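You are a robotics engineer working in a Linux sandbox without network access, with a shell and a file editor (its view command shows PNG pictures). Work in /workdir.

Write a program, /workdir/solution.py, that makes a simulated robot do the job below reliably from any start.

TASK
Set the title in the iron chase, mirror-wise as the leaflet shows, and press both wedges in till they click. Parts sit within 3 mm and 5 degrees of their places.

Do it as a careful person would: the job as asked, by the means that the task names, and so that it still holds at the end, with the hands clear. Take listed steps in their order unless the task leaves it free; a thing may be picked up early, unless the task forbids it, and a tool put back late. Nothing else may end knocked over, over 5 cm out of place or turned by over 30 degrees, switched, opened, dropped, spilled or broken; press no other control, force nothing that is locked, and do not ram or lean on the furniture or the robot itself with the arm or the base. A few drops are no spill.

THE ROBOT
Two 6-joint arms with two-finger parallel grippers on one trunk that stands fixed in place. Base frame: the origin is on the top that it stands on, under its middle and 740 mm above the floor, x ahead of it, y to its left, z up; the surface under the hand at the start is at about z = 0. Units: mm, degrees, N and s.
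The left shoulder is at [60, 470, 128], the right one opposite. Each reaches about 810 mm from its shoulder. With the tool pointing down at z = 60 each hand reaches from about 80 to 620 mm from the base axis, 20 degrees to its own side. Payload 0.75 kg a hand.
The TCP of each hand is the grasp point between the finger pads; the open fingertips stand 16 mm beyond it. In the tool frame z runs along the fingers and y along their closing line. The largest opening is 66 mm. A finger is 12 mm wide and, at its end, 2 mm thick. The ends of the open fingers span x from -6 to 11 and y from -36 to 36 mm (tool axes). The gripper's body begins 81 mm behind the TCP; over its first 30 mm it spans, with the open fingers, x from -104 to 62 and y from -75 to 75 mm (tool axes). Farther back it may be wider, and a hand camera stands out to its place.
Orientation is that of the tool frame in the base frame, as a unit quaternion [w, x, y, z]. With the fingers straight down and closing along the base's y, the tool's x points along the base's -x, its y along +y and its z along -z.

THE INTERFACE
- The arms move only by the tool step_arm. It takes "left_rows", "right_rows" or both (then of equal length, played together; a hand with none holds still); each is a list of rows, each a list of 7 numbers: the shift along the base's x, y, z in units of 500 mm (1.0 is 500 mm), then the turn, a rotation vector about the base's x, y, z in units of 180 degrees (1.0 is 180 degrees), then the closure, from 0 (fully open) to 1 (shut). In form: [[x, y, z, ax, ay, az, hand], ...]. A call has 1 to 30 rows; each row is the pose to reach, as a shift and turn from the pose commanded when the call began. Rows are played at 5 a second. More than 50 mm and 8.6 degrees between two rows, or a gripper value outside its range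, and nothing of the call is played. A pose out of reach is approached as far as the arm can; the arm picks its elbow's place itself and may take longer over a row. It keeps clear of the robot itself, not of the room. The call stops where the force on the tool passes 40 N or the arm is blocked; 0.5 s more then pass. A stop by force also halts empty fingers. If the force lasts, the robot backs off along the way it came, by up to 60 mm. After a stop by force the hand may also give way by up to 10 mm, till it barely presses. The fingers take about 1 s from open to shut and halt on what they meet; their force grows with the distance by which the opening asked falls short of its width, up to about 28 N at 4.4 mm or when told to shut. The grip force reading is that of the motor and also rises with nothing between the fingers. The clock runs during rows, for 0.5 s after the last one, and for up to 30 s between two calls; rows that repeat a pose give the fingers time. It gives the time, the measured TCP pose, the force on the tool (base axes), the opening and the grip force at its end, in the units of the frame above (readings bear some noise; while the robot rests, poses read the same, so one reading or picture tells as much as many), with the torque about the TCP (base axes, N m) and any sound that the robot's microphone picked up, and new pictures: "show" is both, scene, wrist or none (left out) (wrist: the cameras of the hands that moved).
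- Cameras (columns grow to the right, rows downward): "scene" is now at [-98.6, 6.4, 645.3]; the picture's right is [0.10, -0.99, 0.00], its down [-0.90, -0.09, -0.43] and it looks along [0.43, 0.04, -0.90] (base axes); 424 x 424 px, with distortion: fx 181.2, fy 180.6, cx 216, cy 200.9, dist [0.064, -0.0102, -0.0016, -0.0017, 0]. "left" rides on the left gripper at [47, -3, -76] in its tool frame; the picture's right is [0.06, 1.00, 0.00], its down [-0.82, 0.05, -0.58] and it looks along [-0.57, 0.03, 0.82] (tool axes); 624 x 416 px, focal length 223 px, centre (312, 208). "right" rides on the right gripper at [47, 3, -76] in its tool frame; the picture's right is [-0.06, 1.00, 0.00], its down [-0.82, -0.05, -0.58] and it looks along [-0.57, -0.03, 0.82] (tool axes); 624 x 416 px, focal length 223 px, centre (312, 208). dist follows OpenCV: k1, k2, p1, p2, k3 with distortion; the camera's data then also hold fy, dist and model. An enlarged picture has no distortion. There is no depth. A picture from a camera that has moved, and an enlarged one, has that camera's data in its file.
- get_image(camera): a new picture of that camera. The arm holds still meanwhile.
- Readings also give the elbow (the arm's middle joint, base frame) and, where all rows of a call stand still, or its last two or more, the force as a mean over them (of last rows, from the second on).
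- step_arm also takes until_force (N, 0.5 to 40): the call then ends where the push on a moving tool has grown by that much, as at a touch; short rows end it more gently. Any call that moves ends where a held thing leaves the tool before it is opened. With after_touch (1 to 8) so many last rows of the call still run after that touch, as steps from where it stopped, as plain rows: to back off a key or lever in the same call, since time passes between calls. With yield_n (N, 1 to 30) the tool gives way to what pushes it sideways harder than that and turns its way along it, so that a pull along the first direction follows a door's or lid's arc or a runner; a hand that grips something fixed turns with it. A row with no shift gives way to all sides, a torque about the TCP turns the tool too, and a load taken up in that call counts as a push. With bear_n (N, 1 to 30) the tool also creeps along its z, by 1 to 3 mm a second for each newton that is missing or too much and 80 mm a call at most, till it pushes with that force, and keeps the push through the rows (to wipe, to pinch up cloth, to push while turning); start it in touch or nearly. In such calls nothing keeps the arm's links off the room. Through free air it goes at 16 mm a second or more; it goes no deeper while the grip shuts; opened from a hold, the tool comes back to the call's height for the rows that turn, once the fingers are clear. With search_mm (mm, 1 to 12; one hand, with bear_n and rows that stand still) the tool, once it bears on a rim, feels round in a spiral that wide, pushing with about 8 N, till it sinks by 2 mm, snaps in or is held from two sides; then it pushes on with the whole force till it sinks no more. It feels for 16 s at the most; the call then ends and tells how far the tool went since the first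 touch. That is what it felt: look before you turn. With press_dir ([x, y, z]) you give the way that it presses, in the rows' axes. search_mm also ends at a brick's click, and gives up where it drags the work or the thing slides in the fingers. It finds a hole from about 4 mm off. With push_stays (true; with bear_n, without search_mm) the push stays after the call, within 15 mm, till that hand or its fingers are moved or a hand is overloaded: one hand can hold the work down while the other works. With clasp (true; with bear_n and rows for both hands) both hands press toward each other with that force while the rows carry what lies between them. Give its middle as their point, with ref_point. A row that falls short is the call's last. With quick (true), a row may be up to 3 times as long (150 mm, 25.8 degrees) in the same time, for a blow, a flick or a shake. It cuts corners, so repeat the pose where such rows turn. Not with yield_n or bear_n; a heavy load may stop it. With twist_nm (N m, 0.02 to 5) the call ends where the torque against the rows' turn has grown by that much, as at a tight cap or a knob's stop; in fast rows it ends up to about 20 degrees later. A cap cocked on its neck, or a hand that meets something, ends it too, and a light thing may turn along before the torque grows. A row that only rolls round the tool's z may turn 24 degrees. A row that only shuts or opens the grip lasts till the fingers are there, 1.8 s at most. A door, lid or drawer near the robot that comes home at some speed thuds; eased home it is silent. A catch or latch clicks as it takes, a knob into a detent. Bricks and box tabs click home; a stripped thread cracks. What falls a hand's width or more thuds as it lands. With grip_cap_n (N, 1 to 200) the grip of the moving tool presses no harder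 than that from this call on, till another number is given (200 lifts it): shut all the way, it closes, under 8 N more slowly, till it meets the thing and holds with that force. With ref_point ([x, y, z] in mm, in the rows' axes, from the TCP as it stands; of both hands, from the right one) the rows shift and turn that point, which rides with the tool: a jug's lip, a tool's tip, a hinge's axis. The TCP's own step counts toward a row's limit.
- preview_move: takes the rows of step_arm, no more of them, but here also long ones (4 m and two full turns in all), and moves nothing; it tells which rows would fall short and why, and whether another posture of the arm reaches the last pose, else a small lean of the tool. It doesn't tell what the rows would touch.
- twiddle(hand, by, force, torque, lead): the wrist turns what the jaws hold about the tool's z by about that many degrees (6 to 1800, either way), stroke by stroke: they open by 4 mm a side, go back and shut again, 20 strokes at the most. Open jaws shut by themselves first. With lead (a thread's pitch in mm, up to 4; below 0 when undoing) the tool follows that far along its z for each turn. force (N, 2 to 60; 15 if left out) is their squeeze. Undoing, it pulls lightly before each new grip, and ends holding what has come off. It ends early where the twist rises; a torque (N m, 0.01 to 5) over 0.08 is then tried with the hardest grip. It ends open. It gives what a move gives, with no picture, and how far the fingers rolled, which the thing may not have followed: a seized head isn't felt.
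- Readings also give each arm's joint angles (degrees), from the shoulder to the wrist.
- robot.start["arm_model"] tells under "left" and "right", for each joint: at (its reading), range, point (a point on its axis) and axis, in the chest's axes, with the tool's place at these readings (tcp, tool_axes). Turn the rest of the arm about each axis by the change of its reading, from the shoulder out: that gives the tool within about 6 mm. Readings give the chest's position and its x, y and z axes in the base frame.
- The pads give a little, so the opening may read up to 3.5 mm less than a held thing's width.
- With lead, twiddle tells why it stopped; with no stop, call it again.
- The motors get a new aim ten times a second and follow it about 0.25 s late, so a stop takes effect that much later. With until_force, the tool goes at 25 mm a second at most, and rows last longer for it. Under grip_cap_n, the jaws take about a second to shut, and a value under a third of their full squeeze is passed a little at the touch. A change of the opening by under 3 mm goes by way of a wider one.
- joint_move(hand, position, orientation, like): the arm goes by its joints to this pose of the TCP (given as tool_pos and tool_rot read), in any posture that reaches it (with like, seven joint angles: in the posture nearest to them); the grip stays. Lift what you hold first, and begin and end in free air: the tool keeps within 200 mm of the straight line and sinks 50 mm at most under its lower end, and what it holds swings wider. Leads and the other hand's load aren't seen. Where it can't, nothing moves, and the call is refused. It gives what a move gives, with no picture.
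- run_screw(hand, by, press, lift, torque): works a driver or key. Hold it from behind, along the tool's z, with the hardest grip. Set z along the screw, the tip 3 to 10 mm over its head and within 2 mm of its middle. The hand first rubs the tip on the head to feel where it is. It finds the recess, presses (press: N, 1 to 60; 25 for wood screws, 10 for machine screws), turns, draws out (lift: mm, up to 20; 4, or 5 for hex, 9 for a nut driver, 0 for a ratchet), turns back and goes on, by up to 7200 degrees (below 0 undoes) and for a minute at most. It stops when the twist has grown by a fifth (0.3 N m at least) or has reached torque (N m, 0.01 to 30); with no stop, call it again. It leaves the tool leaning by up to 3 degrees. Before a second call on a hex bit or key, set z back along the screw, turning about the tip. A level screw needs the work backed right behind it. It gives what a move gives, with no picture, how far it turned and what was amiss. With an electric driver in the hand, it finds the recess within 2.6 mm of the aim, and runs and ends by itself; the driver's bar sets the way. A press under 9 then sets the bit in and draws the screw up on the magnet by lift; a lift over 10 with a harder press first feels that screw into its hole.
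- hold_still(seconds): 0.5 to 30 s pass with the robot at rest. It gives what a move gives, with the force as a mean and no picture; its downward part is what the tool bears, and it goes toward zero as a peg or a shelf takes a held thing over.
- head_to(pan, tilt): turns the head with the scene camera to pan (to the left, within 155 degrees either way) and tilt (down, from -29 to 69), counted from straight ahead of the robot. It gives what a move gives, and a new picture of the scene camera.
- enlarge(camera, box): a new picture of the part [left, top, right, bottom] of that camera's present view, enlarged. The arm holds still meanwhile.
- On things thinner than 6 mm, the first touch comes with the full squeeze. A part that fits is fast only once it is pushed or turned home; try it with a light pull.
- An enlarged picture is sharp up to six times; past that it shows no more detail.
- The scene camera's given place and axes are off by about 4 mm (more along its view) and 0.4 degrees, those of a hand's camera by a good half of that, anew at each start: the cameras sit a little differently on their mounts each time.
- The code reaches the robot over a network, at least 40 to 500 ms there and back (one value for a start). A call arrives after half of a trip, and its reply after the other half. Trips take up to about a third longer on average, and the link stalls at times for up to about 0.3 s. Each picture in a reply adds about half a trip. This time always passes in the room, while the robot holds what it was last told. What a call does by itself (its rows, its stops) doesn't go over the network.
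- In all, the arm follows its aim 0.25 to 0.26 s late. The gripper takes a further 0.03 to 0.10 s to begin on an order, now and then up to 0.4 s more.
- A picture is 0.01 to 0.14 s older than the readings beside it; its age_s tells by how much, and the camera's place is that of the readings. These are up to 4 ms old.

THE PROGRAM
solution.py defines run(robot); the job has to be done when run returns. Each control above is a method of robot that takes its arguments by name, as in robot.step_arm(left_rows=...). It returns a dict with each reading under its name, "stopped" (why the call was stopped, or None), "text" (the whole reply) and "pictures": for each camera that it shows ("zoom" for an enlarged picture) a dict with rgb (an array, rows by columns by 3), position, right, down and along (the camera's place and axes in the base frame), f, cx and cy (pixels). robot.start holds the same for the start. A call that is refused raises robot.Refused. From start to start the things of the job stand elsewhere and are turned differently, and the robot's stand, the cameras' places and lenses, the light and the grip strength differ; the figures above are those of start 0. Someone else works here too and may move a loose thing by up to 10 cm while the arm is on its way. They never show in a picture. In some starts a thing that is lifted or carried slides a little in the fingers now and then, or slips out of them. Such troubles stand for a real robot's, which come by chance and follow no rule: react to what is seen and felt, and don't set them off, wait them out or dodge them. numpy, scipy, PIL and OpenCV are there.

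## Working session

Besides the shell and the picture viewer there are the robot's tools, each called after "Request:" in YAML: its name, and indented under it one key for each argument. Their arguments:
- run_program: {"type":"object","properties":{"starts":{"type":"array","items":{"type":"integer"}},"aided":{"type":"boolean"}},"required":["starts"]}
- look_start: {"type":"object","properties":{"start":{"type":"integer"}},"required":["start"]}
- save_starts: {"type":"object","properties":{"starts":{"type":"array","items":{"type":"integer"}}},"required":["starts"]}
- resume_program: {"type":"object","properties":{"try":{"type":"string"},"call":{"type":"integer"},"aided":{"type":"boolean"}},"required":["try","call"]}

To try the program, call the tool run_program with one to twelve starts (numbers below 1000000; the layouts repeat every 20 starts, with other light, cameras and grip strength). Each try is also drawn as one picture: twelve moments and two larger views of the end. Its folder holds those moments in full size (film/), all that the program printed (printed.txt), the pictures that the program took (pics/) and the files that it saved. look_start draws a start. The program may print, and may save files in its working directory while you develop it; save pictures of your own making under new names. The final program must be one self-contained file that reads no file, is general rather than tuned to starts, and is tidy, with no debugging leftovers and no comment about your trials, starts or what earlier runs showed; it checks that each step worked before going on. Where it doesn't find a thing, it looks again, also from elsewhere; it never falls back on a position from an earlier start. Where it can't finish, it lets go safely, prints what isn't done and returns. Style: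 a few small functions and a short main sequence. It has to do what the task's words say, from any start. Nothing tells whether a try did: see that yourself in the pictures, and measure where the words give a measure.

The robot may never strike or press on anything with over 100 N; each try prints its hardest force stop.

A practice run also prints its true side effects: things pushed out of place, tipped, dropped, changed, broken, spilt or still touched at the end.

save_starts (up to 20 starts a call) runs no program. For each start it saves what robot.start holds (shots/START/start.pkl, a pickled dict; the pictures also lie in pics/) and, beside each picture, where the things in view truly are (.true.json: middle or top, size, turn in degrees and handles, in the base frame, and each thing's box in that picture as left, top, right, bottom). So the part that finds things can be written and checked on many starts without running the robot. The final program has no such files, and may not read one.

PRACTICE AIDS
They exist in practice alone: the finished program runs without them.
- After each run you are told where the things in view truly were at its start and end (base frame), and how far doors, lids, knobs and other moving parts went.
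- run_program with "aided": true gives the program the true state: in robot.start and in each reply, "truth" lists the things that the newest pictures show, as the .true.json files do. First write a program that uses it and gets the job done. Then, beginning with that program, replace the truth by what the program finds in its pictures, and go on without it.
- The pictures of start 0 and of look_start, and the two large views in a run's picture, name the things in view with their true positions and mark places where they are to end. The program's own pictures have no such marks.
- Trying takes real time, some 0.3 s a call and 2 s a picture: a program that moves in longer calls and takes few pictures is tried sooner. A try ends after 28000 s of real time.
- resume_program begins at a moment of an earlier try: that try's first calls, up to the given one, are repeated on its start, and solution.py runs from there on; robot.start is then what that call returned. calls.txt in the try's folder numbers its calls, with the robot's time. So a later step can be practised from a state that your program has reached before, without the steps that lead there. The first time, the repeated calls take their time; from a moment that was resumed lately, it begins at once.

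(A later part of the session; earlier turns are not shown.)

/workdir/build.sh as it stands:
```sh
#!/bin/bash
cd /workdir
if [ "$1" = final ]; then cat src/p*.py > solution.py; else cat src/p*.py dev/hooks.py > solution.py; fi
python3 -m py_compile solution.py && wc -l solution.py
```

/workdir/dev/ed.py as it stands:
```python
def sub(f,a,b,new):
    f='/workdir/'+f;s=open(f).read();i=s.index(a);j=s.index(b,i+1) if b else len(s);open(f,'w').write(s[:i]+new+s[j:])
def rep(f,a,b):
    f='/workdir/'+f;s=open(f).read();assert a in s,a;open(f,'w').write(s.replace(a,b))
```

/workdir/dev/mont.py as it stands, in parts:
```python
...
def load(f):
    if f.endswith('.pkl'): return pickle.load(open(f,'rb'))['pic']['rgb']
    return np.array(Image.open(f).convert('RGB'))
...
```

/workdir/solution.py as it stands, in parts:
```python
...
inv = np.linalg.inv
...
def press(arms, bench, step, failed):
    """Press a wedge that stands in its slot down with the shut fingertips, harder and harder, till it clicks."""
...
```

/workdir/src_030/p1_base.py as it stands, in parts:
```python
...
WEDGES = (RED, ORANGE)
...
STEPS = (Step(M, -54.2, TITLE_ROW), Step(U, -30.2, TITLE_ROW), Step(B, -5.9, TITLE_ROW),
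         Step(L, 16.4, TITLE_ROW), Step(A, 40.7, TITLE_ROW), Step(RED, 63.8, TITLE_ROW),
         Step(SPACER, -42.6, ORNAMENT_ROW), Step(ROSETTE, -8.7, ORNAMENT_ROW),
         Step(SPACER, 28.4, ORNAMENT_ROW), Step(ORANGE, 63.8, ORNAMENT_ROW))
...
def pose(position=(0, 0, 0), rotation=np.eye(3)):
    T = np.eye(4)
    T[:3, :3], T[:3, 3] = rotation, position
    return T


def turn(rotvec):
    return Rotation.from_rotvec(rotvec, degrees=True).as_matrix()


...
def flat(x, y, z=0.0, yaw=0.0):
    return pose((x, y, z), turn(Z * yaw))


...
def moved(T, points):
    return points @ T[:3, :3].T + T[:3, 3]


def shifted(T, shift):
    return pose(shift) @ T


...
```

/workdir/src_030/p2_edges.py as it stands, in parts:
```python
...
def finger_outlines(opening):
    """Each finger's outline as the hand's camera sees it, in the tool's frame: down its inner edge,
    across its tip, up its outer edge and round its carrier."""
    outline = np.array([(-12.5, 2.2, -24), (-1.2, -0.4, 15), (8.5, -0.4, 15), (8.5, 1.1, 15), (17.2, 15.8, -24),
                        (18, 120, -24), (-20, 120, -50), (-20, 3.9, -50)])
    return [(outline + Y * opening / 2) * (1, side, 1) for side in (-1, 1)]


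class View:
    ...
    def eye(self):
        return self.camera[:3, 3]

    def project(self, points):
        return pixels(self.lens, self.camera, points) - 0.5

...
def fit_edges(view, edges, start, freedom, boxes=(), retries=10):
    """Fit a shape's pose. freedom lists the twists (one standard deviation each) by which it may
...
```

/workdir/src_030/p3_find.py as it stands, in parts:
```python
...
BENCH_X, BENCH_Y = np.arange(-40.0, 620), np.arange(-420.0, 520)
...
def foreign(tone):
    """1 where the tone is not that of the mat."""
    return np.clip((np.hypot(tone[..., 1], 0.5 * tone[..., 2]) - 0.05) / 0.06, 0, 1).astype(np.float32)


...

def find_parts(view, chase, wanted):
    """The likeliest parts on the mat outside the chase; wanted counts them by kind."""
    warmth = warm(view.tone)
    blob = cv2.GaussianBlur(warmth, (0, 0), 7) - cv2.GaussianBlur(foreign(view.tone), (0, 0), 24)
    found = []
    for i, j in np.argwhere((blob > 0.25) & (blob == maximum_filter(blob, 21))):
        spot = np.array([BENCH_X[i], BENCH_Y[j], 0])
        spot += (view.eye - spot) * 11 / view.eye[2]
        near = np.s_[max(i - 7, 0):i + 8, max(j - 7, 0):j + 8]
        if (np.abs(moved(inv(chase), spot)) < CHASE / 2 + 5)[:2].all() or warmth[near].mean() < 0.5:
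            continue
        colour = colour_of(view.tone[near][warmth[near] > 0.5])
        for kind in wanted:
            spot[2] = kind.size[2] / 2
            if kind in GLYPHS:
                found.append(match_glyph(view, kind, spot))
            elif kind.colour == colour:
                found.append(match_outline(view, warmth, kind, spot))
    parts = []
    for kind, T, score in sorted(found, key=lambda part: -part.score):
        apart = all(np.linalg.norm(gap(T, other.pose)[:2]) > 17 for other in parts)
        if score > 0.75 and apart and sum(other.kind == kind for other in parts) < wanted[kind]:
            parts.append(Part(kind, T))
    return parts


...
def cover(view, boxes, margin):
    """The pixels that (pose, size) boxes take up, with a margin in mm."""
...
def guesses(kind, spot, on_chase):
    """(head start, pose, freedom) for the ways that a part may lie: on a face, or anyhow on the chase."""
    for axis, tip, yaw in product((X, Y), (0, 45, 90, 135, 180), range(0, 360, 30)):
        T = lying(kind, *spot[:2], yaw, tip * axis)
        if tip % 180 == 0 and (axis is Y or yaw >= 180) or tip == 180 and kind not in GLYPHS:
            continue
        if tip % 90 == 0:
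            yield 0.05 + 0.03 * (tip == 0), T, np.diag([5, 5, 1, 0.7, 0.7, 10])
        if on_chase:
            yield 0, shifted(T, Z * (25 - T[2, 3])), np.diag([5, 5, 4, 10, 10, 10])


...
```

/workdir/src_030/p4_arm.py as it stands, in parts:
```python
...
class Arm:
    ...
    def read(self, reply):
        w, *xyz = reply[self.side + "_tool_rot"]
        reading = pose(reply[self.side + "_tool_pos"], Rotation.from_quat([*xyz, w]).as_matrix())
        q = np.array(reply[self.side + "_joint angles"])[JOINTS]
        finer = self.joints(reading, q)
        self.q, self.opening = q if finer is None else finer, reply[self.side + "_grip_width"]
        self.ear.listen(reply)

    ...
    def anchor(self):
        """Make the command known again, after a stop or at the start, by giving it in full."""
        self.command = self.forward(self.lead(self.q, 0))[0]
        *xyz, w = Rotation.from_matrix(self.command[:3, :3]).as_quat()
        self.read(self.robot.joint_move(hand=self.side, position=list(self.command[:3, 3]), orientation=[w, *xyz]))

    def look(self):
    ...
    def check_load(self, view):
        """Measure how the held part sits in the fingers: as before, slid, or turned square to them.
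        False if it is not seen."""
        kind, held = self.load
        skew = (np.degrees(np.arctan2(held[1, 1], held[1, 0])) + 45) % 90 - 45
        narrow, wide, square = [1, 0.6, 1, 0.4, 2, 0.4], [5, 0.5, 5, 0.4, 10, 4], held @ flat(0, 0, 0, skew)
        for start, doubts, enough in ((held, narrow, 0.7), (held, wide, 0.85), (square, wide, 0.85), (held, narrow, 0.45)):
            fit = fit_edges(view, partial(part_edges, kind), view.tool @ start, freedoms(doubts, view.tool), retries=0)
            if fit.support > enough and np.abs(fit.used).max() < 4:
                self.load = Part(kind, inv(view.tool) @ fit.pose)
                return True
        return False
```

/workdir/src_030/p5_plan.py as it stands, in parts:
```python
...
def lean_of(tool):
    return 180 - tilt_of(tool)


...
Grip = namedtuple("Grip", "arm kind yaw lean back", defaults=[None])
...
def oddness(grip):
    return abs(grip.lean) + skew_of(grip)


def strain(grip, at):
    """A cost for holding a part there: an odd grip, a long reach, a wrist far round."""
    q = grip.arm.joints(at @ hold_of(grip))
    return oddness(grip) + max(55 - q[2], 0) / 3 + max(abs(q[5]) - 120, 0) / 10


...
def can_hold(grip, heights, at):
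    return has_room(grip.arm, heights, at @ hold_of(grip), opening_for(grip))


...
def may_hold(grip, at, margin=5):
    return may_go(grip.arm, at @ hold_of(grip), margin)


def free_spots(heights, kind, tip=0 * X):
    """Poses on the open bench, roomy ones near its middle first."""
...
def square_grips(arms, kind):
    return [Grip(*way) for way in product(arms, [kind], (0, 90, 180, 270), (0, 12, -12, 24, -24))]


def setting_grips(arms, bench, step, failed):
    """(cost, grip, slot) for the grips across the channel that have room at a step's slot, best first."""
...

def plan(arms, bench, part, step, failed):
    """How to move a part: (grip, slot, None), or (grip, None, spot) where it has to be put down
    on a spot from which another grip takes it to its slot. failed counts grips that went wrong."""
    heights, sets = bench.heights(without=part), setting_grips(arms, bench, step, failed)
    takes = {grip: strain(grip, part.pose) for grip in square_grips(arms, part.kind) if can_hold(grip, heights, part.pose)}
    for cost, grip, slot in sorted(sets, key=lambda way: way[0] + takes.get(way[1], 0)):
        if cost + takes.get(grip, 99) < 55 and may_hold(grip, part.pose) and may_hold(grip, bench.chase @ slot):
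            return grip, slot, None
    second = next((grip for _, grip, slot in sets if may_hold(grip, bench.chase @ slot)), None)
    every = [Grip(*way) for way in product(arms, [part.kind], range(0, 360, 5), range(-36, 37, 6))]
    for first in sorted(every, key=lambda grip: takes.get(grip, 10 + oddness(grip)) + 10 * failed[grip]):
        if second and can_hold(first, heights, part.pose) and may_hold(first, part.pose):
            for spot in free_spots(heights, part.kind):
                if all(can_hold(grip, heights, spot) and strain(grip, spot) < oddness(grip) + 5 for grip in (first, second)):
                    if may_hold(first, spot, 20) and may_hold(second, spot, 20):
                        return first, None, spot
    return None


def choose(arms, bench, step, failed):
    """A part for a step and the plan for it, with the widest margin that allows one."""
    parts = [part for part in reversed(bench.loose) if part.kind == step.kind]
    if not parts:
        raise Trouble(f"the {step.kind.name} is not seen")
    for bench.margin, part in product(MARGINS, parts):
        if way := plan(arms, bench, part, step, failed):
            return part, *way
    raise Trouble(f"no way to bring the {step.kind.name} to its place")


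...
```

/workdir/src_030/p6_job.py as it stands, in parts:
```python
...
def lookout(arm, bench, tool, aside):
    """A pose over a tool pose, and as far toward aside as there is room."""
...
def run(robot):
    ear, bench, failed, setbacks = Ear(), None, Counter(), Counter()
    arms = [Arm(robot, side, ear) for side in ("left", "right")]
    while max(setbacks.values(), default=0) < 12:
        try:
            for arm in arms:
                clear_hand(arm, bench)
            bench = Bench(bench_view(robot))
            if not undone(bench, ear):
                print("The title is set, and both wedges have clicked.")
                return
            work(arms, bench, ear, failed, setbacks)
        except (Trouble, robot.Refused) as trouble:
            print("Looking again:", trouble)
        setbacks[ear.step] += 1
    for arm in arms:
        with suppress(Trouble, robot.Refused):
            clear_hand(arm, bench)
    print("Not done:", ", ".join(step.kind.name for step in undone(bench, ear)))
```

```bash
cd /workdir && cat dev/ed.py && cat dev/hooks.py && cat dev/exp_inject.py
```

```text
def sub(f,a,b,new):
    f='/workdir/'+f;s=open(f).read();i=s.index(a);j=s.index(b,i+1) if b else len(s);open(f,'w').write(s[:i]+new+s[j:])
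def rep(f,a,b):
    f='/workdir/'+f;s=open(f).read();assert a in s,a;open(f,'w').write(s.replace(a,b))


# ---- development hooks (not part of the final program) ----
import pickle as _pk, time as _tm, traceback as _tb
np.set_printoptions(precision=1, suppress=True, linewidth=220)
_LOG = open("log.txt", "w"); _S = dict(n=0, t=0, pic=None, truth=None, surveys=0)
def _log(*a): print("%6.1f" % _S["t"], *a, file=_LOG, flush=True)
_print = print
def print(*a, **k):
    if "file" in k: return _print(*a, **k)
    _log("PRINT", *a); _print(*[str(x)[:160] for x in a])
class _Spy:
    def __init__(s, r): s._r = r; s.start = r.start; s.Refused = r.Refused; s.calls = 0; s.tiles = []
    def __getattr__(s, name):
        def call(**k):
            r = getattr(s._r, name)(**k); s.calls += name != "preview_move"
            _S["t"] = r.get("t", _S["t"]); _S["calls"] = s.calls
            if r.get("truth"): _S["truth"] = r["truth"]
            extra = {a: b for a, b in r.items() if not a.startswith(("left_", "right_", "chest", "head")) and "joints allow" not in a and "of its own" not in a and "stops so far" not in a and a not in ("t", "text", "pictures", "truth", "stopped")}
            if name != "preview_move" and (extra or r["stopped"]): _log("REPLY", name, r["stopped"], extra)
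            if name == "preview_move" and "short" in r["text"] and _S.get("pv") != _S["t"]: _S["pv"] = _S["t"]; _log("preview", r["text"][:130])
            if name == "head_to": s.tiles = []; s.wide = r["pictures"]["scene"]
            if name == "enlarge":
                if not _S.get("keys"): _S["keys"] = 1; _log("enlarge keys", list(r))
                _S["pic"] = r["pictures"]["zoom"]
                if k["camera"] == "scene":
                    s.tiles.append(_S["pic"])
                    if len(s.tiles) == 6:
                        _pk.dump(dict(tiles=s.tiles, wide=s.wide), open("survey%d.pkl" % _S["surveys"], "wb")); _S["surveys"] += 1
            return r
        return call
_fit = fit_edges
def fit_edges(view, edges, start, freedom, boxes=(), **k):
    f = _fit(view, edges, start, freedom, boxes, **k)
    if getattr(edges, 'func', None) is finger_edges: _log('fingers', f.support, f.pose[:3, 3])
    if view.tool is not None and not _S.get("quiet"):
        kind = getattr(edges, "args", [None])[0]; _S["n"] += 1
        _log("  fit", _S["n"], kind.name if kind else "chase", "held" if len(freedom) == 6 else "", "sup %.2f" % f.support, "doubt", f.doubt, "chg", gap(start, f.pose))
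        _pk.dump(dict(jpg=cv2.imencode(".jpg", _S["pic"]["rgb"], [1, 95])[1], lens={a: _S["pic"][a] for a in ("f", "cx", "cy")}, camera=view.camera, tool=view.tool, opening=view.opening,
                      kind=kind and kind.name, start=start, freedom=freedom, boxes=list(boxes), pose=f.pose, support=f.support), open("fit%03d.pkl" % _S["n"], "wb"))
    return f
_follow = Arm.follow; _MOVES = []
def _follow2(self, path, touching=False, **k):
    q0 = self.q; cm, way = self.commands(path)
    r = _follow(self, path, touching, **k)
    _MOVES.append(dict(side=self.side, q0=q0, q=self.q, cmd=cm[-1], way=way, touch=touching, n=len(path), lever=self.forward(self.q)[1][:, 2], load=self.load and self.load.kind.name)); _pk.dump(_MOVES, open("moves.pkl", "wb"))
    _log("  move", self.side, "n", len(path), "to", path[-1][:3, 3], "miss", gap(path[-1], self.tool), "touch" if touching else "", "trim", self.trim[1:3].round(2).tolist(), "w", self.opening)
    return r
Arm.follow = _follow2
def _wrap(name, show):
    f = globals()[name]
    def g(*a, **k):
        t = _tm.process_time(); r = f(*a, **k); _log(name.upper(), "call", _S.get("calls"), "cpu %.1f" % (_tm.process_time() - t), show(r, *a)); return r
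    globals()[name] = g
_wrap("choose", lambda r, *a: (r[1].kind.name, r[1].arm.side, r[1].yaw, r[1].lean, "margin", a[1].margin, r[0].pose[:2, 3], "direct" if r[3] is None else r[3][:2, 3]))
_wrap("pick", lambda r, b, p, g: ("held", gap(inv(hold_of(g)), g.arm.load.pose), "err", g.arm.error))
_wrap("insert", lambda r, arm, b, step, slot: (_rel(step.kind, b, slot), "err", arm.error))
_wrap("stands_upright", lambda r, arm, b, part: (r, part.kind.name))
_wrap("press", lambda r, *a: "")
def _rel(kind, b, slot):
    c, p = _true("iron chase"), _true(_NAME[kind], (b.chase @ slot)[:3, 3])
    return "true %s" % ((inv(c) @ p)[:3, 3] + Z * (9 - 1.5 * (kind in GLYPHS)) - slot[:3, 3]) if len(c) and len(p) else ""
def _true(name, near=None):
    c = [t for t in _S["truth"] or [] if t["name"] == name]
    if near is not None: c.sort(key=lambda t: np.linalg.norm(np.array(t["centre"]) - near))
    return c and flat(*c[0]["centre"], c[0].get("yaw", 0))
_NAME = {M: 'letter m type', U: 'letter u type', B: 'letter b type', L: 'letter l type', A: 'letter a type', ROSETTE: 'rosette type', SPACER: 'wooden spacer', RED: 'red wedge', ORANGE: 'orange wedge'}
def _seen(r, arm, bench, *a):
    if not arm.load: return ""
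    T = arm.tool @ arm.load.pose; rel = inv(bench.chase) @ T
    c, p = _true("iron chase"), _true(_NAME[arm.load.kind], T[:3, 3]); out = "est %s yaw %.1f" % (rel[:3, 3], yaw_of(rel))
    if len(c) and len(p): t = inv(c) @ p; out += " true %s yaw %.1f" % (t[:3, 3] + Z * (9 - 1.5 * (arm.load.kind in GLYPHS)), yaw_of(t))
    return out
_wrap("see_chase", _seen)
_look = Arm.look
def _look2(self):
    v = _look(self); v.pic = _S["pic"]; return v
Arm.look = _look2
_ff = fit_fallen
def fit_fallen(views, kind, trials, boxes):
    _S["quiet"] = 1; t = _tm.process_time(); r = _ff(views, kind, trials, boxes); _S["quiet"] = 0; _S["fallen"] = _S.get("fallen", 0) + 1
    c = sorted((t for t in _S["truth"] or [] if t["name"] == _NAME[kind]), key=lambda t: np.linalg.norm(t["centre"] - r.pose[:3, 3]))[:1]
    _log("FALLEN", _S["fallen"], kind.name, "views", len(views), "score %.2f" % r.score, r.pose[:3, 3], "top", r.pose[:3, 2], "true", [(t["centre"], t.get("tilt")) for t in c], "cpu %.0f" % (_tm.process_time() - t))
    _pk.dump(dict(views=[dict(jpg=cv2.imencode(".jpg", v.pic["rgb"], [1, 97])[1], lens={a: v.pic[a] for a in ("f", "cx", "cy")}, camera=v.camera, tool=v.tool, opening=v.opening) for v in views],
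                  kind=kind.name, spot=trials[0][1][:3, 3], on_chase=len(trials) > 40, boxes=boxes, pose=r.pose, score=r.score, true=c and c[0]), open("fallen%d.pkl" % _S["fallen"], "wb"))
    return r
_wrap("plan_rescue", lambda r, *a: (r[0].arm.side, r[0].yaw, r[0].lean, r[0].back, "world lean %.0f" % lean_of(a[2].pose @ hold_of(r[0])), "margin", a[1].margin, r[1][:2, 3], "tilt %.0f" % tilt_of(r[1])))
_run = run
def run(robot):
    spy = _Spy(robot)
    if robot.start.get("t", 1) > 0 or "arm_model" not in robot.start:
        _log("resumed", list(robot.start))
        spy.start = {**_pk.load(open("/workdir/shots/0/start.pkl", "rb")), **robot.start, **robot.hold_still(seconds=0.5)}
        spy.start["pictures"] = {c: robot.get_image(camera=c)["pictures"][c] for c in ("left", "right")}
    try: _run(spy)
    except Exception: _log(_tb.format_exc()); _print(_tb.format_exc()[-500:])
    if _S["truth"]:
        spy.head_to(pan=0, tilt=60); c = _true("iron chase"); bad = []; worst = 0
        for step, x in zip(STEPS, (-57.5, -29.9, -5.3, 17.3, 41.6, 64, -45.6, -8.1, 29.4, 64)):
            p = _true(_NAME[step.kind], moved(c, np.array([x, step.y, 10.]))) if len(c) else []
            if not len(p): bad.append(step.kind.name + " unseen"); continue
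            t = inv(c) @ p; d = t[:3, 3] - (x, step.y, 10.5 if step.kind in GLYPHS else 9 if step.kind is SPACER else 10)
            a = min(abs(wrap(yaw_of(t) - k)) for k in step.kind.turns); worst = max(worst, np.linalg.norm(d))
            if np.linalg.norm(d) > 3 or a > 5: bad.append(step.kind.name)
        print("VERDICT", bad or "ok, worst %.1f mm" % worst)

# ---- practice only: let parts fall on purpose, to exercise the recovery ----
_pick0 = pick; _DROPS = dict(rng=None, done=set())
def pick(bench, part, grip):
    _pick0(bench, part, grip)
    arm = grip.arm; step = arm.ear.step
    if _DROPS["rng"] is None: _DROPS["rng"] = np.random.default_rng(int(abs(arm.robot.start["head pan, tilt"][0] * 1000 + arm.robot.start["head pan, tilt"][1] * 10)) + _SEED)
    rng = _DROPS["rng"]
    if grip.back is not None or step in _DROPS["done"]: return
    _DROPS["done"].add(step)
    if rng.random() > _RATE: return
    h = bench.heights(); spots = list(free_spots(h, part.kind))[::8]; chase = rng.random() < _ON_CHASE
    for _ in range(200):
        if chase:
            p = moved(bench.chase, np.array([rng.uniform(-80, 80), rng.uniform(-50, 50), rng.uniform(55, 70)])); tilt = rng.normal(0, 10)
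            if any(np.linalg.norm((T[:3, 3] - p)[:2]) < 25 + s[0] / 2 for T, s in bench.set_boxes()): continue
        else:
            p = spots[rng.integers(min(len(spots), 80))][:3, 3] + Z * rng.uniform(28, 50); tilt = rng.choice([-1, 1]) * rng.uniform(44, 56)
            if abs(tilt - grip.lean) < 43: continue
        T = pose(p, turn(Z * rng.uniform(0, 360)) @ turn(Y * tilt) @ DOWN) @ pose(-arm.load.pose[:3, 3])
        if has_room(arm, h, T, 45) and may_go(arm, T, 10): break
    else: return
    travel(arm, bench, T); _log("DROP", part.kind.name, "chase" if chase else "mat", p); arm.load = None; arm.grip(55); arm.go(shifted(arm.tool, Z * 30))
    raise Trouble("dropped on purpose: " + part.kind.name)
_SEED, _RATE, _ON_CHASE = 0, 0.45, 0.3
```

```bash
cd /workdir && cat > /tmp/e1.py <<'EOF'
exec(open('dev/ed.py').read())
rep('src/p5_plan.py','range(0, 360, 5), range(-36, 37, 6))','range(0, 360, 6), range(-36, 37, 6))')
rep('src/p3_find.py','''        if on_chase:
            yield 0, shifted(T, Z * (25 - T[2, 3])), np.diag([5, 5, 4, 10, 10, 10])
''','''        for z in (25, 40) if on_chase else ():
            yield 0, shifted(T, Z * (z - T[2, 3])), np.diag([5, 5, 4, 10, 10, 10])
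''')
rep('src/p4_arm.py','''        self.read(self.robot.joint_move(hand=self.side, position=list(self.command[:3, 3]), orientation=[w, *xyz]))
''','''        with suppress(self.robot.Refused):
            self.read(self.robot.joint_move(hand=self.side, position=list(self.command[:3, 3]), orientation=[w, *xyz]))
''')
rep('src/p6_job.py','''    arms = [Arm(robot, side, ear) for side in ("left", "right")]
''','''    arms = [Arm(robot, side, ear) for side in ("left", "right")]
    troubles = (Trouble, robot.Refused, np.linalg.LinAlgError)
''')
rep('src/p6_job.py','except (Trouble, robot.Refused) as trouble','except troubles as trouble')
rep('src/p6_job.py','with suppress(Trouble, robot.Refused):','with suppress(*troubles):')
EOF
python3 /tmp/e1.py; awk 'length>120{print FILENAME":"FNR": "length": "$0}' src/p*.py
```

```text
src/p2_edges.py:45: 121:             cv2.fillPoly(hidden, [np.int32(self.project(moved(tool, finger))) for finger in finger_outlines(opening)], 1)
src/p2_edges.py:246: 123:     for guess in np.random.default_rng(0).standard_normal((retries, len(freedom))) * np.linspace(0, 0.9, retries)[:, None]:
src/p3_find.py:194: 121:     blob = cv2.GaussianBlur(vivid, (0, 0), 7) - cv2.GaussianBlur(foreign(view.tone) * ~cover(view, boxes, 3), (0, 0), 24)
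src/p3_find.py:196: 121:     for i, j in sorted(np.argwhere((blob > 0.25) & (blob == maximum_filter(blob, 61))), key=lambda at: -blob[tuple(at)]):
src/p3_find.py:214: 132:     above, below = ([shadow.plan(pose(Z * z), BENCH_X, BENCH_Y) for z in levels] for levels in (range(0, 200, 5), range(-45, 0, 5)))
src/p4_arm.py:46: 129:         fit = fit_edges(view, partial(finger_edges, self.opening), np.eye(4), np.diag([2.5, 2.5, 2.5, 0.2, 0.2, 0.2]), retries=0)
src/p4_arm.py:198: 123:         for start, doubts, enough in ((held, narrow, 0.7), (held, wide, 0.85), (square, wide, 0.85), (held, narrow, 0.45)):
src/p5_plan.py:11: 125:     fingers = [(2.5 + x * wide, side * (opening / 2 + thick * out), z) for x in (-1, 1) for side in (-1, 1) for out in (0, 1)
src/p5_plan.py:12: 133:                for z, wide, thick in ((16, 7, 2), (10, 8, 4), (3, 9, 7), (-10, 12, 12), (-24, 17, 17), (-42, 24, 24), (-54, 27, 26))]
src/p5_plan.py:167: 127:     spots = {(x, y): room[int(x - BENCH_X[0]), int(y - BENCH_Y[0])] for x in range(120, 380, 20) for y in range(-200, 201, 20)}
src/p5_plan.py:175: 124:     return next(tip for tip in (0 * X, 90 * X, -90 * X, 90 * Y, -90 * Y, 180 * X) if lean_of(turn(tip) @ hold[:3, :3]) < 56)
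src/p5_plan.py:201: 123:     takes = {grip: strain(grip, part.pose) for grip in square_grips(arms, part.kind) if can_hold(grip, heights, part.pose)}
src/p5_plan.py:210: 125:                 if all(can_hold(grip, heights, spot) and strain(grip, spot) < oddness(grip) + 5 for grip in (first, second)):
src/p6_job.py:87: 121:     return lookout(arm, bench, bench.chase @ slot @ hold, bench.chase[:3, 0] * facing * max(40 - facing * slot[0, 3], 0))
src/p6_job.py:249: 124:     return [step for step in STEPS if not bench or step not in bench.set or step.kind in WEDGES and step not in ear.clicked]
```

```bash
cd /workdir && cat > /tmp/e2.py <<'EOF'
exec(open('dev/ed.py').read())
rep('src/p2_edges.py','''            cv2.fillPoly(hidden, [np.int32(self.project(moved(tool, finger))) for finger in finger_outlines(opening)], 1)
''','''            fingers = [np.int32(self.project(moved(tool, finger))) for finger in finger_outlines(opening)]
            cv2.fillPoly(hidden, fingers, 1)
''')
rep('src/p2_edges.py','''    for guess in np.random.default_rng(0).standard_normal((retries, len(freedom))) * np.linspace(0, 0.9, retries)[:, None]:
''','''    scatter = np.linspace(0, 0.9, retries)[:, None]
    for guess in scatter * np.random.default_rng(0).standard_normal((retries, len(freedom))):
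''')
rep('src/p3_find.py','''    blob = cv2.GaussianBlur(vivid, (0, 0), 7) - cv2.GaussianBlur(foreign(view.tone) * ~cover(view, boxes, 3), (0, 0), 24)
    spots = []
    for i, j in sorted(np.argwhere((blob > 0.25) & (blob == maximum_filter(blob, 61))), key=lambda at: -blob[tuple(at)]):
''','''    blob, peaks = blobs(vivid, foreign(view.tone) * ~cover(view, boxes, 3), 61)
    spots = []
    for i, j in sorted(peaks, key=lambda at: -blob[tuple(at)]):
''')
rep('src/p3_find.py','''    blob = cv2.GaussianBlur(warmth, (0, 0), 7) - cv2.GaussianBlur(foreign(view.tone), (0, 0), 24)
    found = []
    for i, j in np.argwhere((blob > 0.25) & (blob == maximum_filter(blob, 21))):
''','''    found = []
    for i, j in blobs(warmth, foreign(view.tone), 21)[1]:
''')
rep('src/p3_find.py','''def find_parts(view, chase, wanted):''','''def blobs(mask, clutter, apart):
    """How much each pixel is like the middle of a small thing that stands free, and where that peaks."""
    blob = cv2.GaussianBlur(mask, (0, 0), 7) - cv2.GaussianBlur(clutter, (0, 0), 24)
    return blob, np.argwhere((blob > 0.25) & (blob == maximum_filter(blob, apart)))


def find_parts(view, chase, wanted):''')
rep('src/p3_find.py','''    above, below = ([shadow.plan(pose(Z * z), BENCH_X, BENCH_Y) for z in levels] for levels in (range(0, 200, 5), range(-45, 0, 5)))
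''','''    above = [shadow.plan(pose(Z * z), BENCH_X, BENCH_Y) for z in range(0, 200, 5)]
    below = [shadow.plan(pose(Z * z), BENCH_X, BENCH_Y) for z in range(-45, 0, 5)]
''')
rep('src/p4_arm.py','''        fit = fit_edges(view, partial(finger_edges, self.opening), np.eye(4), np.diag([2.5, 2.5, 2.5, 0.2, 0.2, 0.2]), retries=0)
''','''        freedom = np.diag([2.5, 2.5, 2.5, 0.2, 0.2, 0.2])
        fit = fit_edges(view, partial(finger_edges, self.opening), np.eye(4), freedom, retries=0)
''')
rep('src/p4_arm.py','''        narrow, wide, square = [1, 0.6, 1, 0.4, 2, 0.4], [5, 0.5, 5, 0.4, 10, 4], held @ flat(0, 0, 0, skew)
        for start, doubts, enough in ((held, narrow, 0.7), (held, wide, 0.85), (square, wide, 0.85), (held, narrow, 0.45)):
''','''        narrow, wide, square = [1, 0.6, 1, 0.4, 2, 0.4], [5, 0.5, 5, 0.4, 10, 4], held @ flat(0, 0, 0, skew)
        trials = ((held, narrow, 0.7), (held, wide, 0.85), (square, wide, 0.85), (held, narrow, 0.45))
        for start, doubts, enough in trials:
''')
rep('src/p5_plan.py','''    fingers = [(2.5 + x * wide, side * (opening / 2 + thick * out), z) for x in (-1, 1) for side in (-1, 1) for out in (0, 1)
               for z, wide, thick in ((16, 7, 2), (10, 8, 4), (3, 9, 7), (-10, 12, 12), (-24, 17, 17), (-42, 24, 24), (-54, 27, 26))]
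''','''    sections = ((16, 7, 2), (10, 8, 4), (3, 9, 7), (-10, 12, 12), (-24, 17, 17), (-42, 24, 24), (-54, 27, 26))
    fingers = [(2.5 + x * wide, side * (opening / 2 + thick * out), z)
               for x, side, out, (z, wide, thick) in product((-1, 1), (-1, 1), (0, 1), sections)]
''')
rep('src/p5_plan.py','''    spots = {(x, y): room[int(x - BENCH_X[0]), int(y - BENCH_Y[0])] for x in range(120, 380, 20) for y in range(-200, 201, 20)}
''','''    spots = {(x, y): room[int(x - BENCH_X[0]), int(y - BENCH_Y[0])]
             for x, y in product(range(120, 380, 20), range(-200, 201, 20))}
''')
rep('src/p5_plan.py','''    return next(tip for tip in (0 * X, 90 * X, -90 * X, 90 * Y, -90 * Y, 180 * X) if lean_of(turn(tip) @ hold[:3, :3]) < 56)
''','''    tips = (0 * X, 90 * X, -90 * X, 90 * Y, -90 * Y, 180 * X)
    return next(tip for tip in tips if lean_of(turn(tip) @ hold[:3, :3]) < 56)
''')
sub('src/p5_plan.py','def plan(arms','def choose(','''def relay_spot(heights, first, second):
    """A pose on the open bench where one grip can leave a part and another take it, or None."""
    for spot in free_spots(heights, first.kind):
        if all(can_hold(grip, heights, spot) and strain(grip, spot) < oddness(grip) + 5 for grip in (first, second)):
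            if may_hold(first, spot, 20) and may_hold(second, spot, 20):
                return spot
    return None


def plan(arms, bench, part, step, failed):
    """How to move a part: (grip, slot, None), or (grip, None, spot) where it has to be put down
    on a spot from which another grip takes it to its slot. failed counts grips that went wrong."""
    heights, sets = bench.heights(without=part), setting_grips(arms, bench, step, failed)
    takes = {grip: strain(grip, part.pose) for grip in square_grips(arms, part.kind)
             if can_hold(grip, heights, part.pose)}
    for cost, grip, slot in sorted(sets, key=lambda way: way[0] + takes.get(way[1], 0)):
        if cost + takes.get(grip, 99) < 55 and may_hold(grip, part.pose) and may_hold(grip, bench.chase @ slot):
            return grip, slot, None
    second = next((grip for _, grip, slot in sets if may_hold(grip, bench.chase @ slot)), None)
    every = [Grip(*way) for way in product(arms, [part.kind], range(0, 360, 6), range(-36, 37, 6))]
    for first in sorted(every, key=lambda grip: takes.get(grip, 10 + oddness(grip)) + 10 * failed[grip]):
        if second and can_hold(first, heights, part.pose) and may_hold(first, part.pose):
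            if (spot := relay_spot(heights, first, second)) is not None:
                return first, None, spot
    return None


''')
rep('src/p6_job.py','''    return lookout(arm, bench, bench.chase @ slot @ hold, bench.chase[:3, 0] * facing * max(40 - facing * slot[0, 3], 0))
''','''    aside = bench.chase[:3, 0] * facing * max(40 - facing * slot[0, 3], 0)
    return lookout(arm, bench, bench.chase @ slot @ hold, aside)
''')
rep('src/p6_job.py','''    return [step for step in STEPS if not bench or step not in bench.set or step.kind in WEDGES and step not in ear.clicked]
''','''    return [step for step in STEPS
            if not bench or step not in bench.set or step.kind in WEDGES and step not in ear.clicked]
''')
EOF
python3 /tmp/e2.py; awk 'length>120{print FILENAME":"FNR": "length": "$0}' src/p*.py; ./build.sh; cat dev/p3.py; cat dev/lib.py
```

```text
1529 solution.py
"""offline plan, with travel, for every part of saved surveys (no robot body check)"""
from lib import *
from multiprocessing import Pool
class R:
    start=None
    def preview_move(**k): return dict(text='ok')
fs={}
for f in sorted(glob.glob('runs/02[34579]_*/survey0.pkl')+glob.glob('runs/03*/survey0.pkl')): fs[int(re.search(r'start(\d+)',f)[1])%20]=f
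def _f(self,path,touching=False):
    if self.objection(path): raise Trouble('objection')
    q=self.q
    for T in path: q=self.joints(T,q)
    self.q=q;self.command=self.tool
Arm.follow=_f;Arm.anchor=lambda self:setattr(self,'command',self.tool)
def one(s):
    f=fs[s];R.start=pickle.load(open(f'shots/{s}/start.pkl','rb'));arms=[Arm(R,x,Ear()) for x in('left','right')];b=Bench(bench_view(FakeRobot(f)));o=[];t0=time.time()
    for a in arms: a.q=a.joints(park_pose(a))
    for st in STEPS:
        t=st.kind.name.split()[-1][:3]+':'
        try:
            while st not in b.set:
                part,g,sl,sp=choose(arms,b,st,Counter());a=g.arm
                t+='%s%d%s%s%s'%(a.side[0],g.yaw,'L%d'%g.lean if g.lean else '','M%d'%b.margin if b.margin<8 else '','' if sp is None else '*')
                make_way(arms,b,a)
                a.opening=opening_for(g);h=hold_of(g);travel(a,b,shifted(part.pose@h,Z*HOVER));b.loose=[p for p in b.loose if p is not part]
                a.load=Part(part.kind,inv(h));a.opening=width_of(g)
                if sp is None:
                    travel(a,b,chase_lookout(a,b,sl,h))
                    a.go(b.chase@sl@h);a.go(shifted(a.tool,Z*35));b.set[st]=Part(st.kind,sl)
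                else: travel(a,b,lookout(a,b,sp@h,-40*(sp@h)[:3,0]*(1,1,0)));a.go(shifted(sp,Z*30)@h);b.loose.append(Part(st.kind,sp))
                a.load=None
        except Trouble as e:
            t+=' FAIL(%s)'%e
            for a in arms: a.q=a.joints(park_pose(a));a.load=None
        o.append(t)
    return ' '.join([str(s),*o,'%.0fs'%(time.time()-t0)])
if __name__=='__main__':
    for r in Pool(2).imap(one,[int(a) for a in sys.argv[1:]] or sorted(fs)): print(r,flush=True)
import os;os.chdir("/workdir")
import glob,pickle,json,time,sys
from PIL import Image
sys.path.insert(0,'/workdir/dev')
for _f in sorted(glob.glob('/workdir/src/p*.py')): exec(compile(open(_f).read(),_f,'exec'))
from mont import mont,load
np.set_printoptions(precision=2,suppress=True,linewidth=200)
def draw(rgb,view,edges,T,boxes=(),col=(0,255,255),s=1):
    e=edges(moved(inv(T),view.eye));P=moved(T,e[:,:3]);uv=view.project(P)[view.sees(P,boxes)]
    for u,v in (uv+.5)*s-.5: cv2.circle(rgb,(int(round(u*16)),int(round(v*16))),12,col,-1,cv2.LINE_AA,4)
    return rgb
def truth(s): return {t['name']+('2' if i==8 else ''):t for i,t in enumerate(json.load(open(f'/workdir/shots/{s}/pics/000_scene.true.json'))['things'])}
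def read_pose(r,side):
    q=r[side+'_tool_rot'];return pose(r[side+'_tool_pos'],Rotation.from_quat([*q[1:],q[0]]).as_matrix())
class FakeRobot:
    def __init__(s,f): s.S=pickle.load(open(f,'rb'));s.i=0
    def head_to(s,**k): return dict(pictures=dict(scene=s.S['wide']))
    def enlarge(s,**k): s.i+=1;return dict(pictures=dict(zoom=s.S['tiles'][s.i-1]))
NAME={M:'letter m type',U:'letter u type',B:'letter b type',L:'letter l type',A:'letter a type',ROSETTE:'rosette type',SPACER:'wooden spacer',RED:'red wedge',ORANGE:'orange wedge'}
KINDS=(M,U,B,L,A,ROSETTE,SPACER,RED,ORANGE)
def gray(a): return np.repeat((np.clip(a,0,1)*255).astype(np.uint8)[...,None],3,2)
```

```bash
cd /workdir && export OMP_NUM_THREADS=1 OPENBLAS_NUM_THREADS=1 && time python3 dev/p3.py
```

```text
0 M:r0 U:l0 B:r282L6*l0 L:l0 A:l180 wed:l0 spa:l180 ros:l0 spa:r0 wed:l180L-24 26s
1 M:r0 U:l180L12 B:r270L12*l0 L:l0 A:l0 wed:r180 spa:r0 ros:r0 spa:l180 wed:l180L12 24s
2 M:r180 U:l180 B:l0L-12 L:l0 A:l180L-12 wed:r0 spa:l180L12 ros:r0 spa:r0 wed:l180 21s
3 M:r0 U:l180 B:r180 L:l0L12 A:l180 wed:r0L-12 spa:l0 ros:r0L12 spa:r0 wed:l0 23s
4 M:r0 U:l180 B:r0 L:l180 A:l180 wed:r0 spa:r0 ros:r0 spa:l0 wed:l0 20s
5 M:r0*l0 U:l0 B:r180 L:l0 A:l0L-12 wed:r0 spa:l180 ros:r0 spa:r0 wed:r0 19s
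6 M:l0 U:l180 B:r90*l0 L:r0 A:l180 wed:r180 spa:l180 ros:r0 spa:r0 wed:r0 27s
7 M:r0*l0 U:l180 B:l0 L:l0 A:l0 wed:l0L-12 spa:l180 ros:l90 spa:l180 wed:l180 25s
8 M:l180 U:l180 B:l180 L:l180L12 A:l0*l180 wed:l180 spa:l0 ros:r0L-12 spa:l180 wed:l0 22s
9 M:r168L12M2*l180 U:l0 B:r0 L:l180 A:l180 wed:r0 spa:l90L-36*l180 ros:r0 spa:l180 wed:l270L30*l180 39s
10 M:l0 U:l0 B:l0 L:l180L12 A:r0 wed:r0 spa:r180L12 ros:r0 spa:l180L24 wed:l180 25s
11 M:l180 U:l0 B:l0L12 L:l0 A:l180L12 wed:l180 spa:l0 ros:r0*l0 spa:l0 wed:l180 31s
12 M:l0 U:l0L24*l0 B:r180 L:l0 A:l90*r180 wed:r0 spa:l180 ros:r0 spa:l180 wed:l0 36s
13 M:r0 U:l90*r0 B:l0 L:r0 A:l180 wed:l180 spa:l180L-24 ros:r0 spa:r0 wed:l0L-12 32s
14 M:r180L-12 U:l0 B:r180 L:l0 A:l0L-12 wed:r0 spa:l0 ros:r180L-24 spa:l180 wed:l0 26s
15 M:r90*l0 U:l0 B:l180L12 L:l0 A:l180 wed:l180L-12 spa:l0 ros:r270L-24 spa:l180 wed:l0 29s
16 M:r0 U:l90L30*r0 B:l0L-12 L:l180 A:l180 wed:r0 spa:l0 ros:r0 spa:r0 wed:l180 39s
17 M:r180 U:r180 B:r180 L:l0L-24 A:l0L-12 wed:r0 spa:l0 ros:r0 spa:r0 wed:r0 27s
18 M:r180 U:l180 B:r0 L:l192L18*l0 A:l180L24 wed:l0 spa:r0 ros:r0 spa:l180 wed:l0 35s
19 M:l0 U:l270L24*l0 B:l0L24 L:l180 A:l0 wed:r0 spa:l0 ros:r0L-30*l0 spa:l0 wed:l180 35s
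real	7m18.342s
user	12m48.217s
sys	0m31.274s
```

```bash
cd /workdir && ls runs | tail -12; grep -E "CHOOSE|INSERT|REPLY|PRINT" runs/030_start100/log.txt 2>/dev/null | cut -c1-200 | head -50; ls runs/030_* -d
```

```text
029_start111
030_start112
030_start113
030_start114
030_start115
030_start116
030_start117
030_start118
030_start119
030_start122
030_start127
030_start129
runs/030_start112
runs/030_start113
runs/030_start114
runs/030_start115
runs/030_start116
runs/030_start117
runs/030_start118
runs/030_start119
runs/030_start122
runs/030_start127
runs/030_start129
```

```bash
cd /workdir && for s in 112 113 114 116 117; do echo == $s; grep -E "CHOOSE|REPLY|PRINT" runs/030_start$s/log.txt | grep -E "wedge|REPLY|PRINT" | cut -c1-200; done; head -5 runs/030_start112/calls.txt
```

```text
== 112
 374.7 CHOOSE call 171 cpu 1.0 ('red wedge', 'right', 0, 0, 'margin', 8, array([ 271.7, -226.1]), 'direct')
 407.8 REPLY step_arm None {'heard': 'snap'}
 559.5 CHOOSE call 260 cpu 1.1 ('orange wedge', 'left', 0, -12, 'margin', 8, array([349.4, 250.7]), 'direct')
 612.7 REPLY step_arm None {'heard': 'snap'}
 626.0 PRINT The title is set, and both wedges have clicked.
 644.7 PRINT VERDICT ok, worst 2.2 mm
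== 113
 348.6 CHOOSE call 153 cpu 1.1 ('red wedge', 'left', 180, 0, 'margin', 8, array([ 96.7, -59. ]), 'direct')
 382.9 REPLY step_arm None {'heard': 'snap'}
 530.2 CHOOSE call 243 cpu 1.6 ('orange wedge', 'left', 0, -12, 'margin', 8, array([205.9, 256.6]), 'direct')
 576.3 REPLY step_arm None {'heard': 'snap'}
 590.5 PRINT The title is set, and both wedges have clicked.
 607.9 PRINT VERDICT ok, worst 2.2 mm
== 114
 280.5 CHOOSE call 138 cpu 1.4 ('red wedge', 'right', 0, 0, 'margin', 8, array([ 195. , -177.9]), 'direct')
 324.3 REPLY step_arm None {'heard': 'snap'}
 491.7 CHOOSE call 238 cpu 1.2 ('orange wedge', 'left', 0, 0, 'margin', 8, array([354.3, 131.7]), 'direct')
 543.3 REPLY step_arm None {'heard': 'snap'}
 556.2 PRINT The title is set, and both wedges have clicked.
 573.7 PRINT VERDICT ok, worst 2.3 mm
== 116
 132.1 PRINT Looking again: the letter B is not where it was
 282.9 CHOOSE call 166 cpu 1.2 ('red wedge', 'right', 0, 0, 'margin', 8, array([ 258. , -159.3]), 'direct')
 321.9 REPLY step_arm None {'heard': 'snap'}
 435.9 CHOOSE call 263 cpu 1.5 ('orange wedge', 'left', 180, 0, 'margin', 8, array([219.6, 242.8]), 'direct')
 474.0 REPLY step_arm None {'heard': 'snap'}
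 484.2 PRINT The title is set, and both wedges have clicked.
 499.2 PRINT VERDICT ok, worst 1.5 mm
== 117
 195.9 PRINT Looking again: the letter L is not where it was
 343.2 CHOOSE call 148 cpu 1.5 ('red wedge', 'right', 0, 0, 'margin', 8, array([ 212.7, -171.1]), 'direct')
 394.9 REPLY step_arm None {'heard': 'snap'}
 562.0 CHOOSE call 249 cpu 1.4 ('orange wedge', 'right', 0, 0, 'margin', 8, array([128.2,  28.5]), 'direct')
 597.9 REPLY step_arm None {'heard': 'snap'}
 610.2 PRINT The title is set, and both wedges have clicked.
 629.1 PRINT VERDICT ok, worst 1.9 mm
1 1.3 s joint_move
2 2.7 s joint_move
3 3.1 s preview_move
4 5.8 s step_arm
5 6.2 s preview_move
```

```bash
cd /workdir && cat > dev/exp_press.py <<'EOF'

# ---- practice only: let wedges go before they click, to exercise press() ----
_go0 = Arm.go; _SH = dict(ins=False)
_insert1 = insert
def insert(arm, bench, step, slot):
    _SH["ins"] = (bench, slot) if step.kind in WEDGES else False
    try: return _insert1(arm, bench, step, slot)
    finally: _SH["ins"] = False
def _go1(self, goal, step=10.0, touching=False):
    if _SH["ins"] and self.load and touching:
        b, slot = _SH["ins"]; z = (inv(b.chase) @ goal @ self.load.pose)[2, 3] - slot[2, 3]
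        if z < 0: goal = shifted(goal, Z * (_UP - z))
    return _go0(self, goal, step, touching)
Arm.go = _go1
_UP = 5
EOF
./build.sh; cat dev/exp_press.py >> solution.py; awk '$2>276 && $2<283' runs/030_start114/calls.txt; echo; awk '$2>370 && $2<377' runs/030_start112/calls.txt;  echo; awk '$2>279 && $2<285' runs/030_start116/calls.txt
```

```text
1529 solution.py
229 276.3 s step_arm
230 276.6 s enlarge
231 278.4 s step_arm
232 278.7 s preview_move
233 280.5 s step_arm
234 280.9 s enlarge

289 370.2 s step_arm
290 370.6 s enlarge
291 372.5 s step_arm
292 372.8 s preview_move
293 374.7 s step_arm
294 375.0 s enlarge
295 376.8 s preview_move

274 279.8 s step_arm
275 279.9 s enlarge
276 281.3 s step_arm
277 281.4 s preview_move
278 282.9 s step_arm
279 283.0 s enlarge
280 284.8 s preview_move
281 284.9 s preview_move
```

Request:
resume_program:
  try: "030_start114"
  call: 234
  aided: true

```text
start 114: the program ran to its end; ended at 834 s after 398 calls; force stops 0; side effects: none; picture: runs/031_start114/film.png
truly, at the start (base frame, mm): iron chase middle [320.0, 7.0, 9.0], turned -100.0 degrees; letter m type middle [286.0, -173.0, 12.0], turned 154.0 degrees; letter u type middle [294.0, 264.0, 12.0], turned -174.0 degrees; letter b type middle [112.0, -154.0, 12.0], turned -147.0 degrees; letter l type middle [244.0, 243.0, 12.0], turned -102.0 degrees; letter a type middle [120.0, 156.0, 12.0], turned -153.0 degrees; rosette type middle [350.0, -278.0, 12.0], turned -33.0 degrees; wooden spacer middle [167.0, 93.0, 10.0], turned -169.0 degrees; wooden spacer middle [113.0, -27.0, 10.0], turned 143.0 degrees; red wedge middle [201.0, -174.0, 11.0], turned -134.0 degrees; orange wedge middle [358.0, 136.0, 11.0], turned -107.0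 degrees; title leaflet middle [481.0, -7.0, 147.0], turned -90.0 degrees; red handle middle [305.0, -325.0, 45.0], turned -90.0 degrees; green handle middle [375.0, -325.0, 45.0], turned -90.0 degrees; blue handle middle [235.0, -325.0, 45.0], turned -90.0 degrees; white handle middle [335.0, -390.0, 45.0], turned -90.0 degrees
truly, at the end (base frame, mm): iron chase middle [320.0, 7.0, 9.0], turned -100.0 degrees; letter m type middle [354.0, 60.0, 20.0], turned -100.0 degrees; letter u type middle [349.0, 33.0, 20.0], turned -100.0 degrees; letter b type middle [346.0, 9.0, 20.0], turned -100.0 degrees; letter l type middle [341.0, -12.0, 20.0], turned -100.0 degrees; letter a type middle [337.0, -36.0, 20.0], turned -100.0 degrees; rosette type middle [295.0, 21.0, 20.0], turned -100.0 degrees; wooden spacer middle [288.0, -15.0, 18.0], turned 80.0 degrees; wooden spacer middle [301.0, 57.0, 18.0], turned -100.0 degrees; red wedge middle [333.0, -59.0, 19.0], turned -100.0 degrees; orange wedge middle [282.0, -50.0, 19.0], turned -99.0 degrees; yellow handle middle [235.0, -390.0, 45.0], turned -90.0 degrees; white handle middle [335.0, -390.0, 45.0], turned -90.0 degrees; red handle middle [305.0, -325.0, 45.0], turned -90.0 degrees; blue handle middle [235.0, -325.0, 45.0], turned -90.0 degrees; ferrule middle [225.0, -460.0, 7.0], turned -90.0 degrees
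Looking again: the spacer is not where it was
The title is set, and both wedges have clicked.
VERDICT ok, worst 2.3 mm
```

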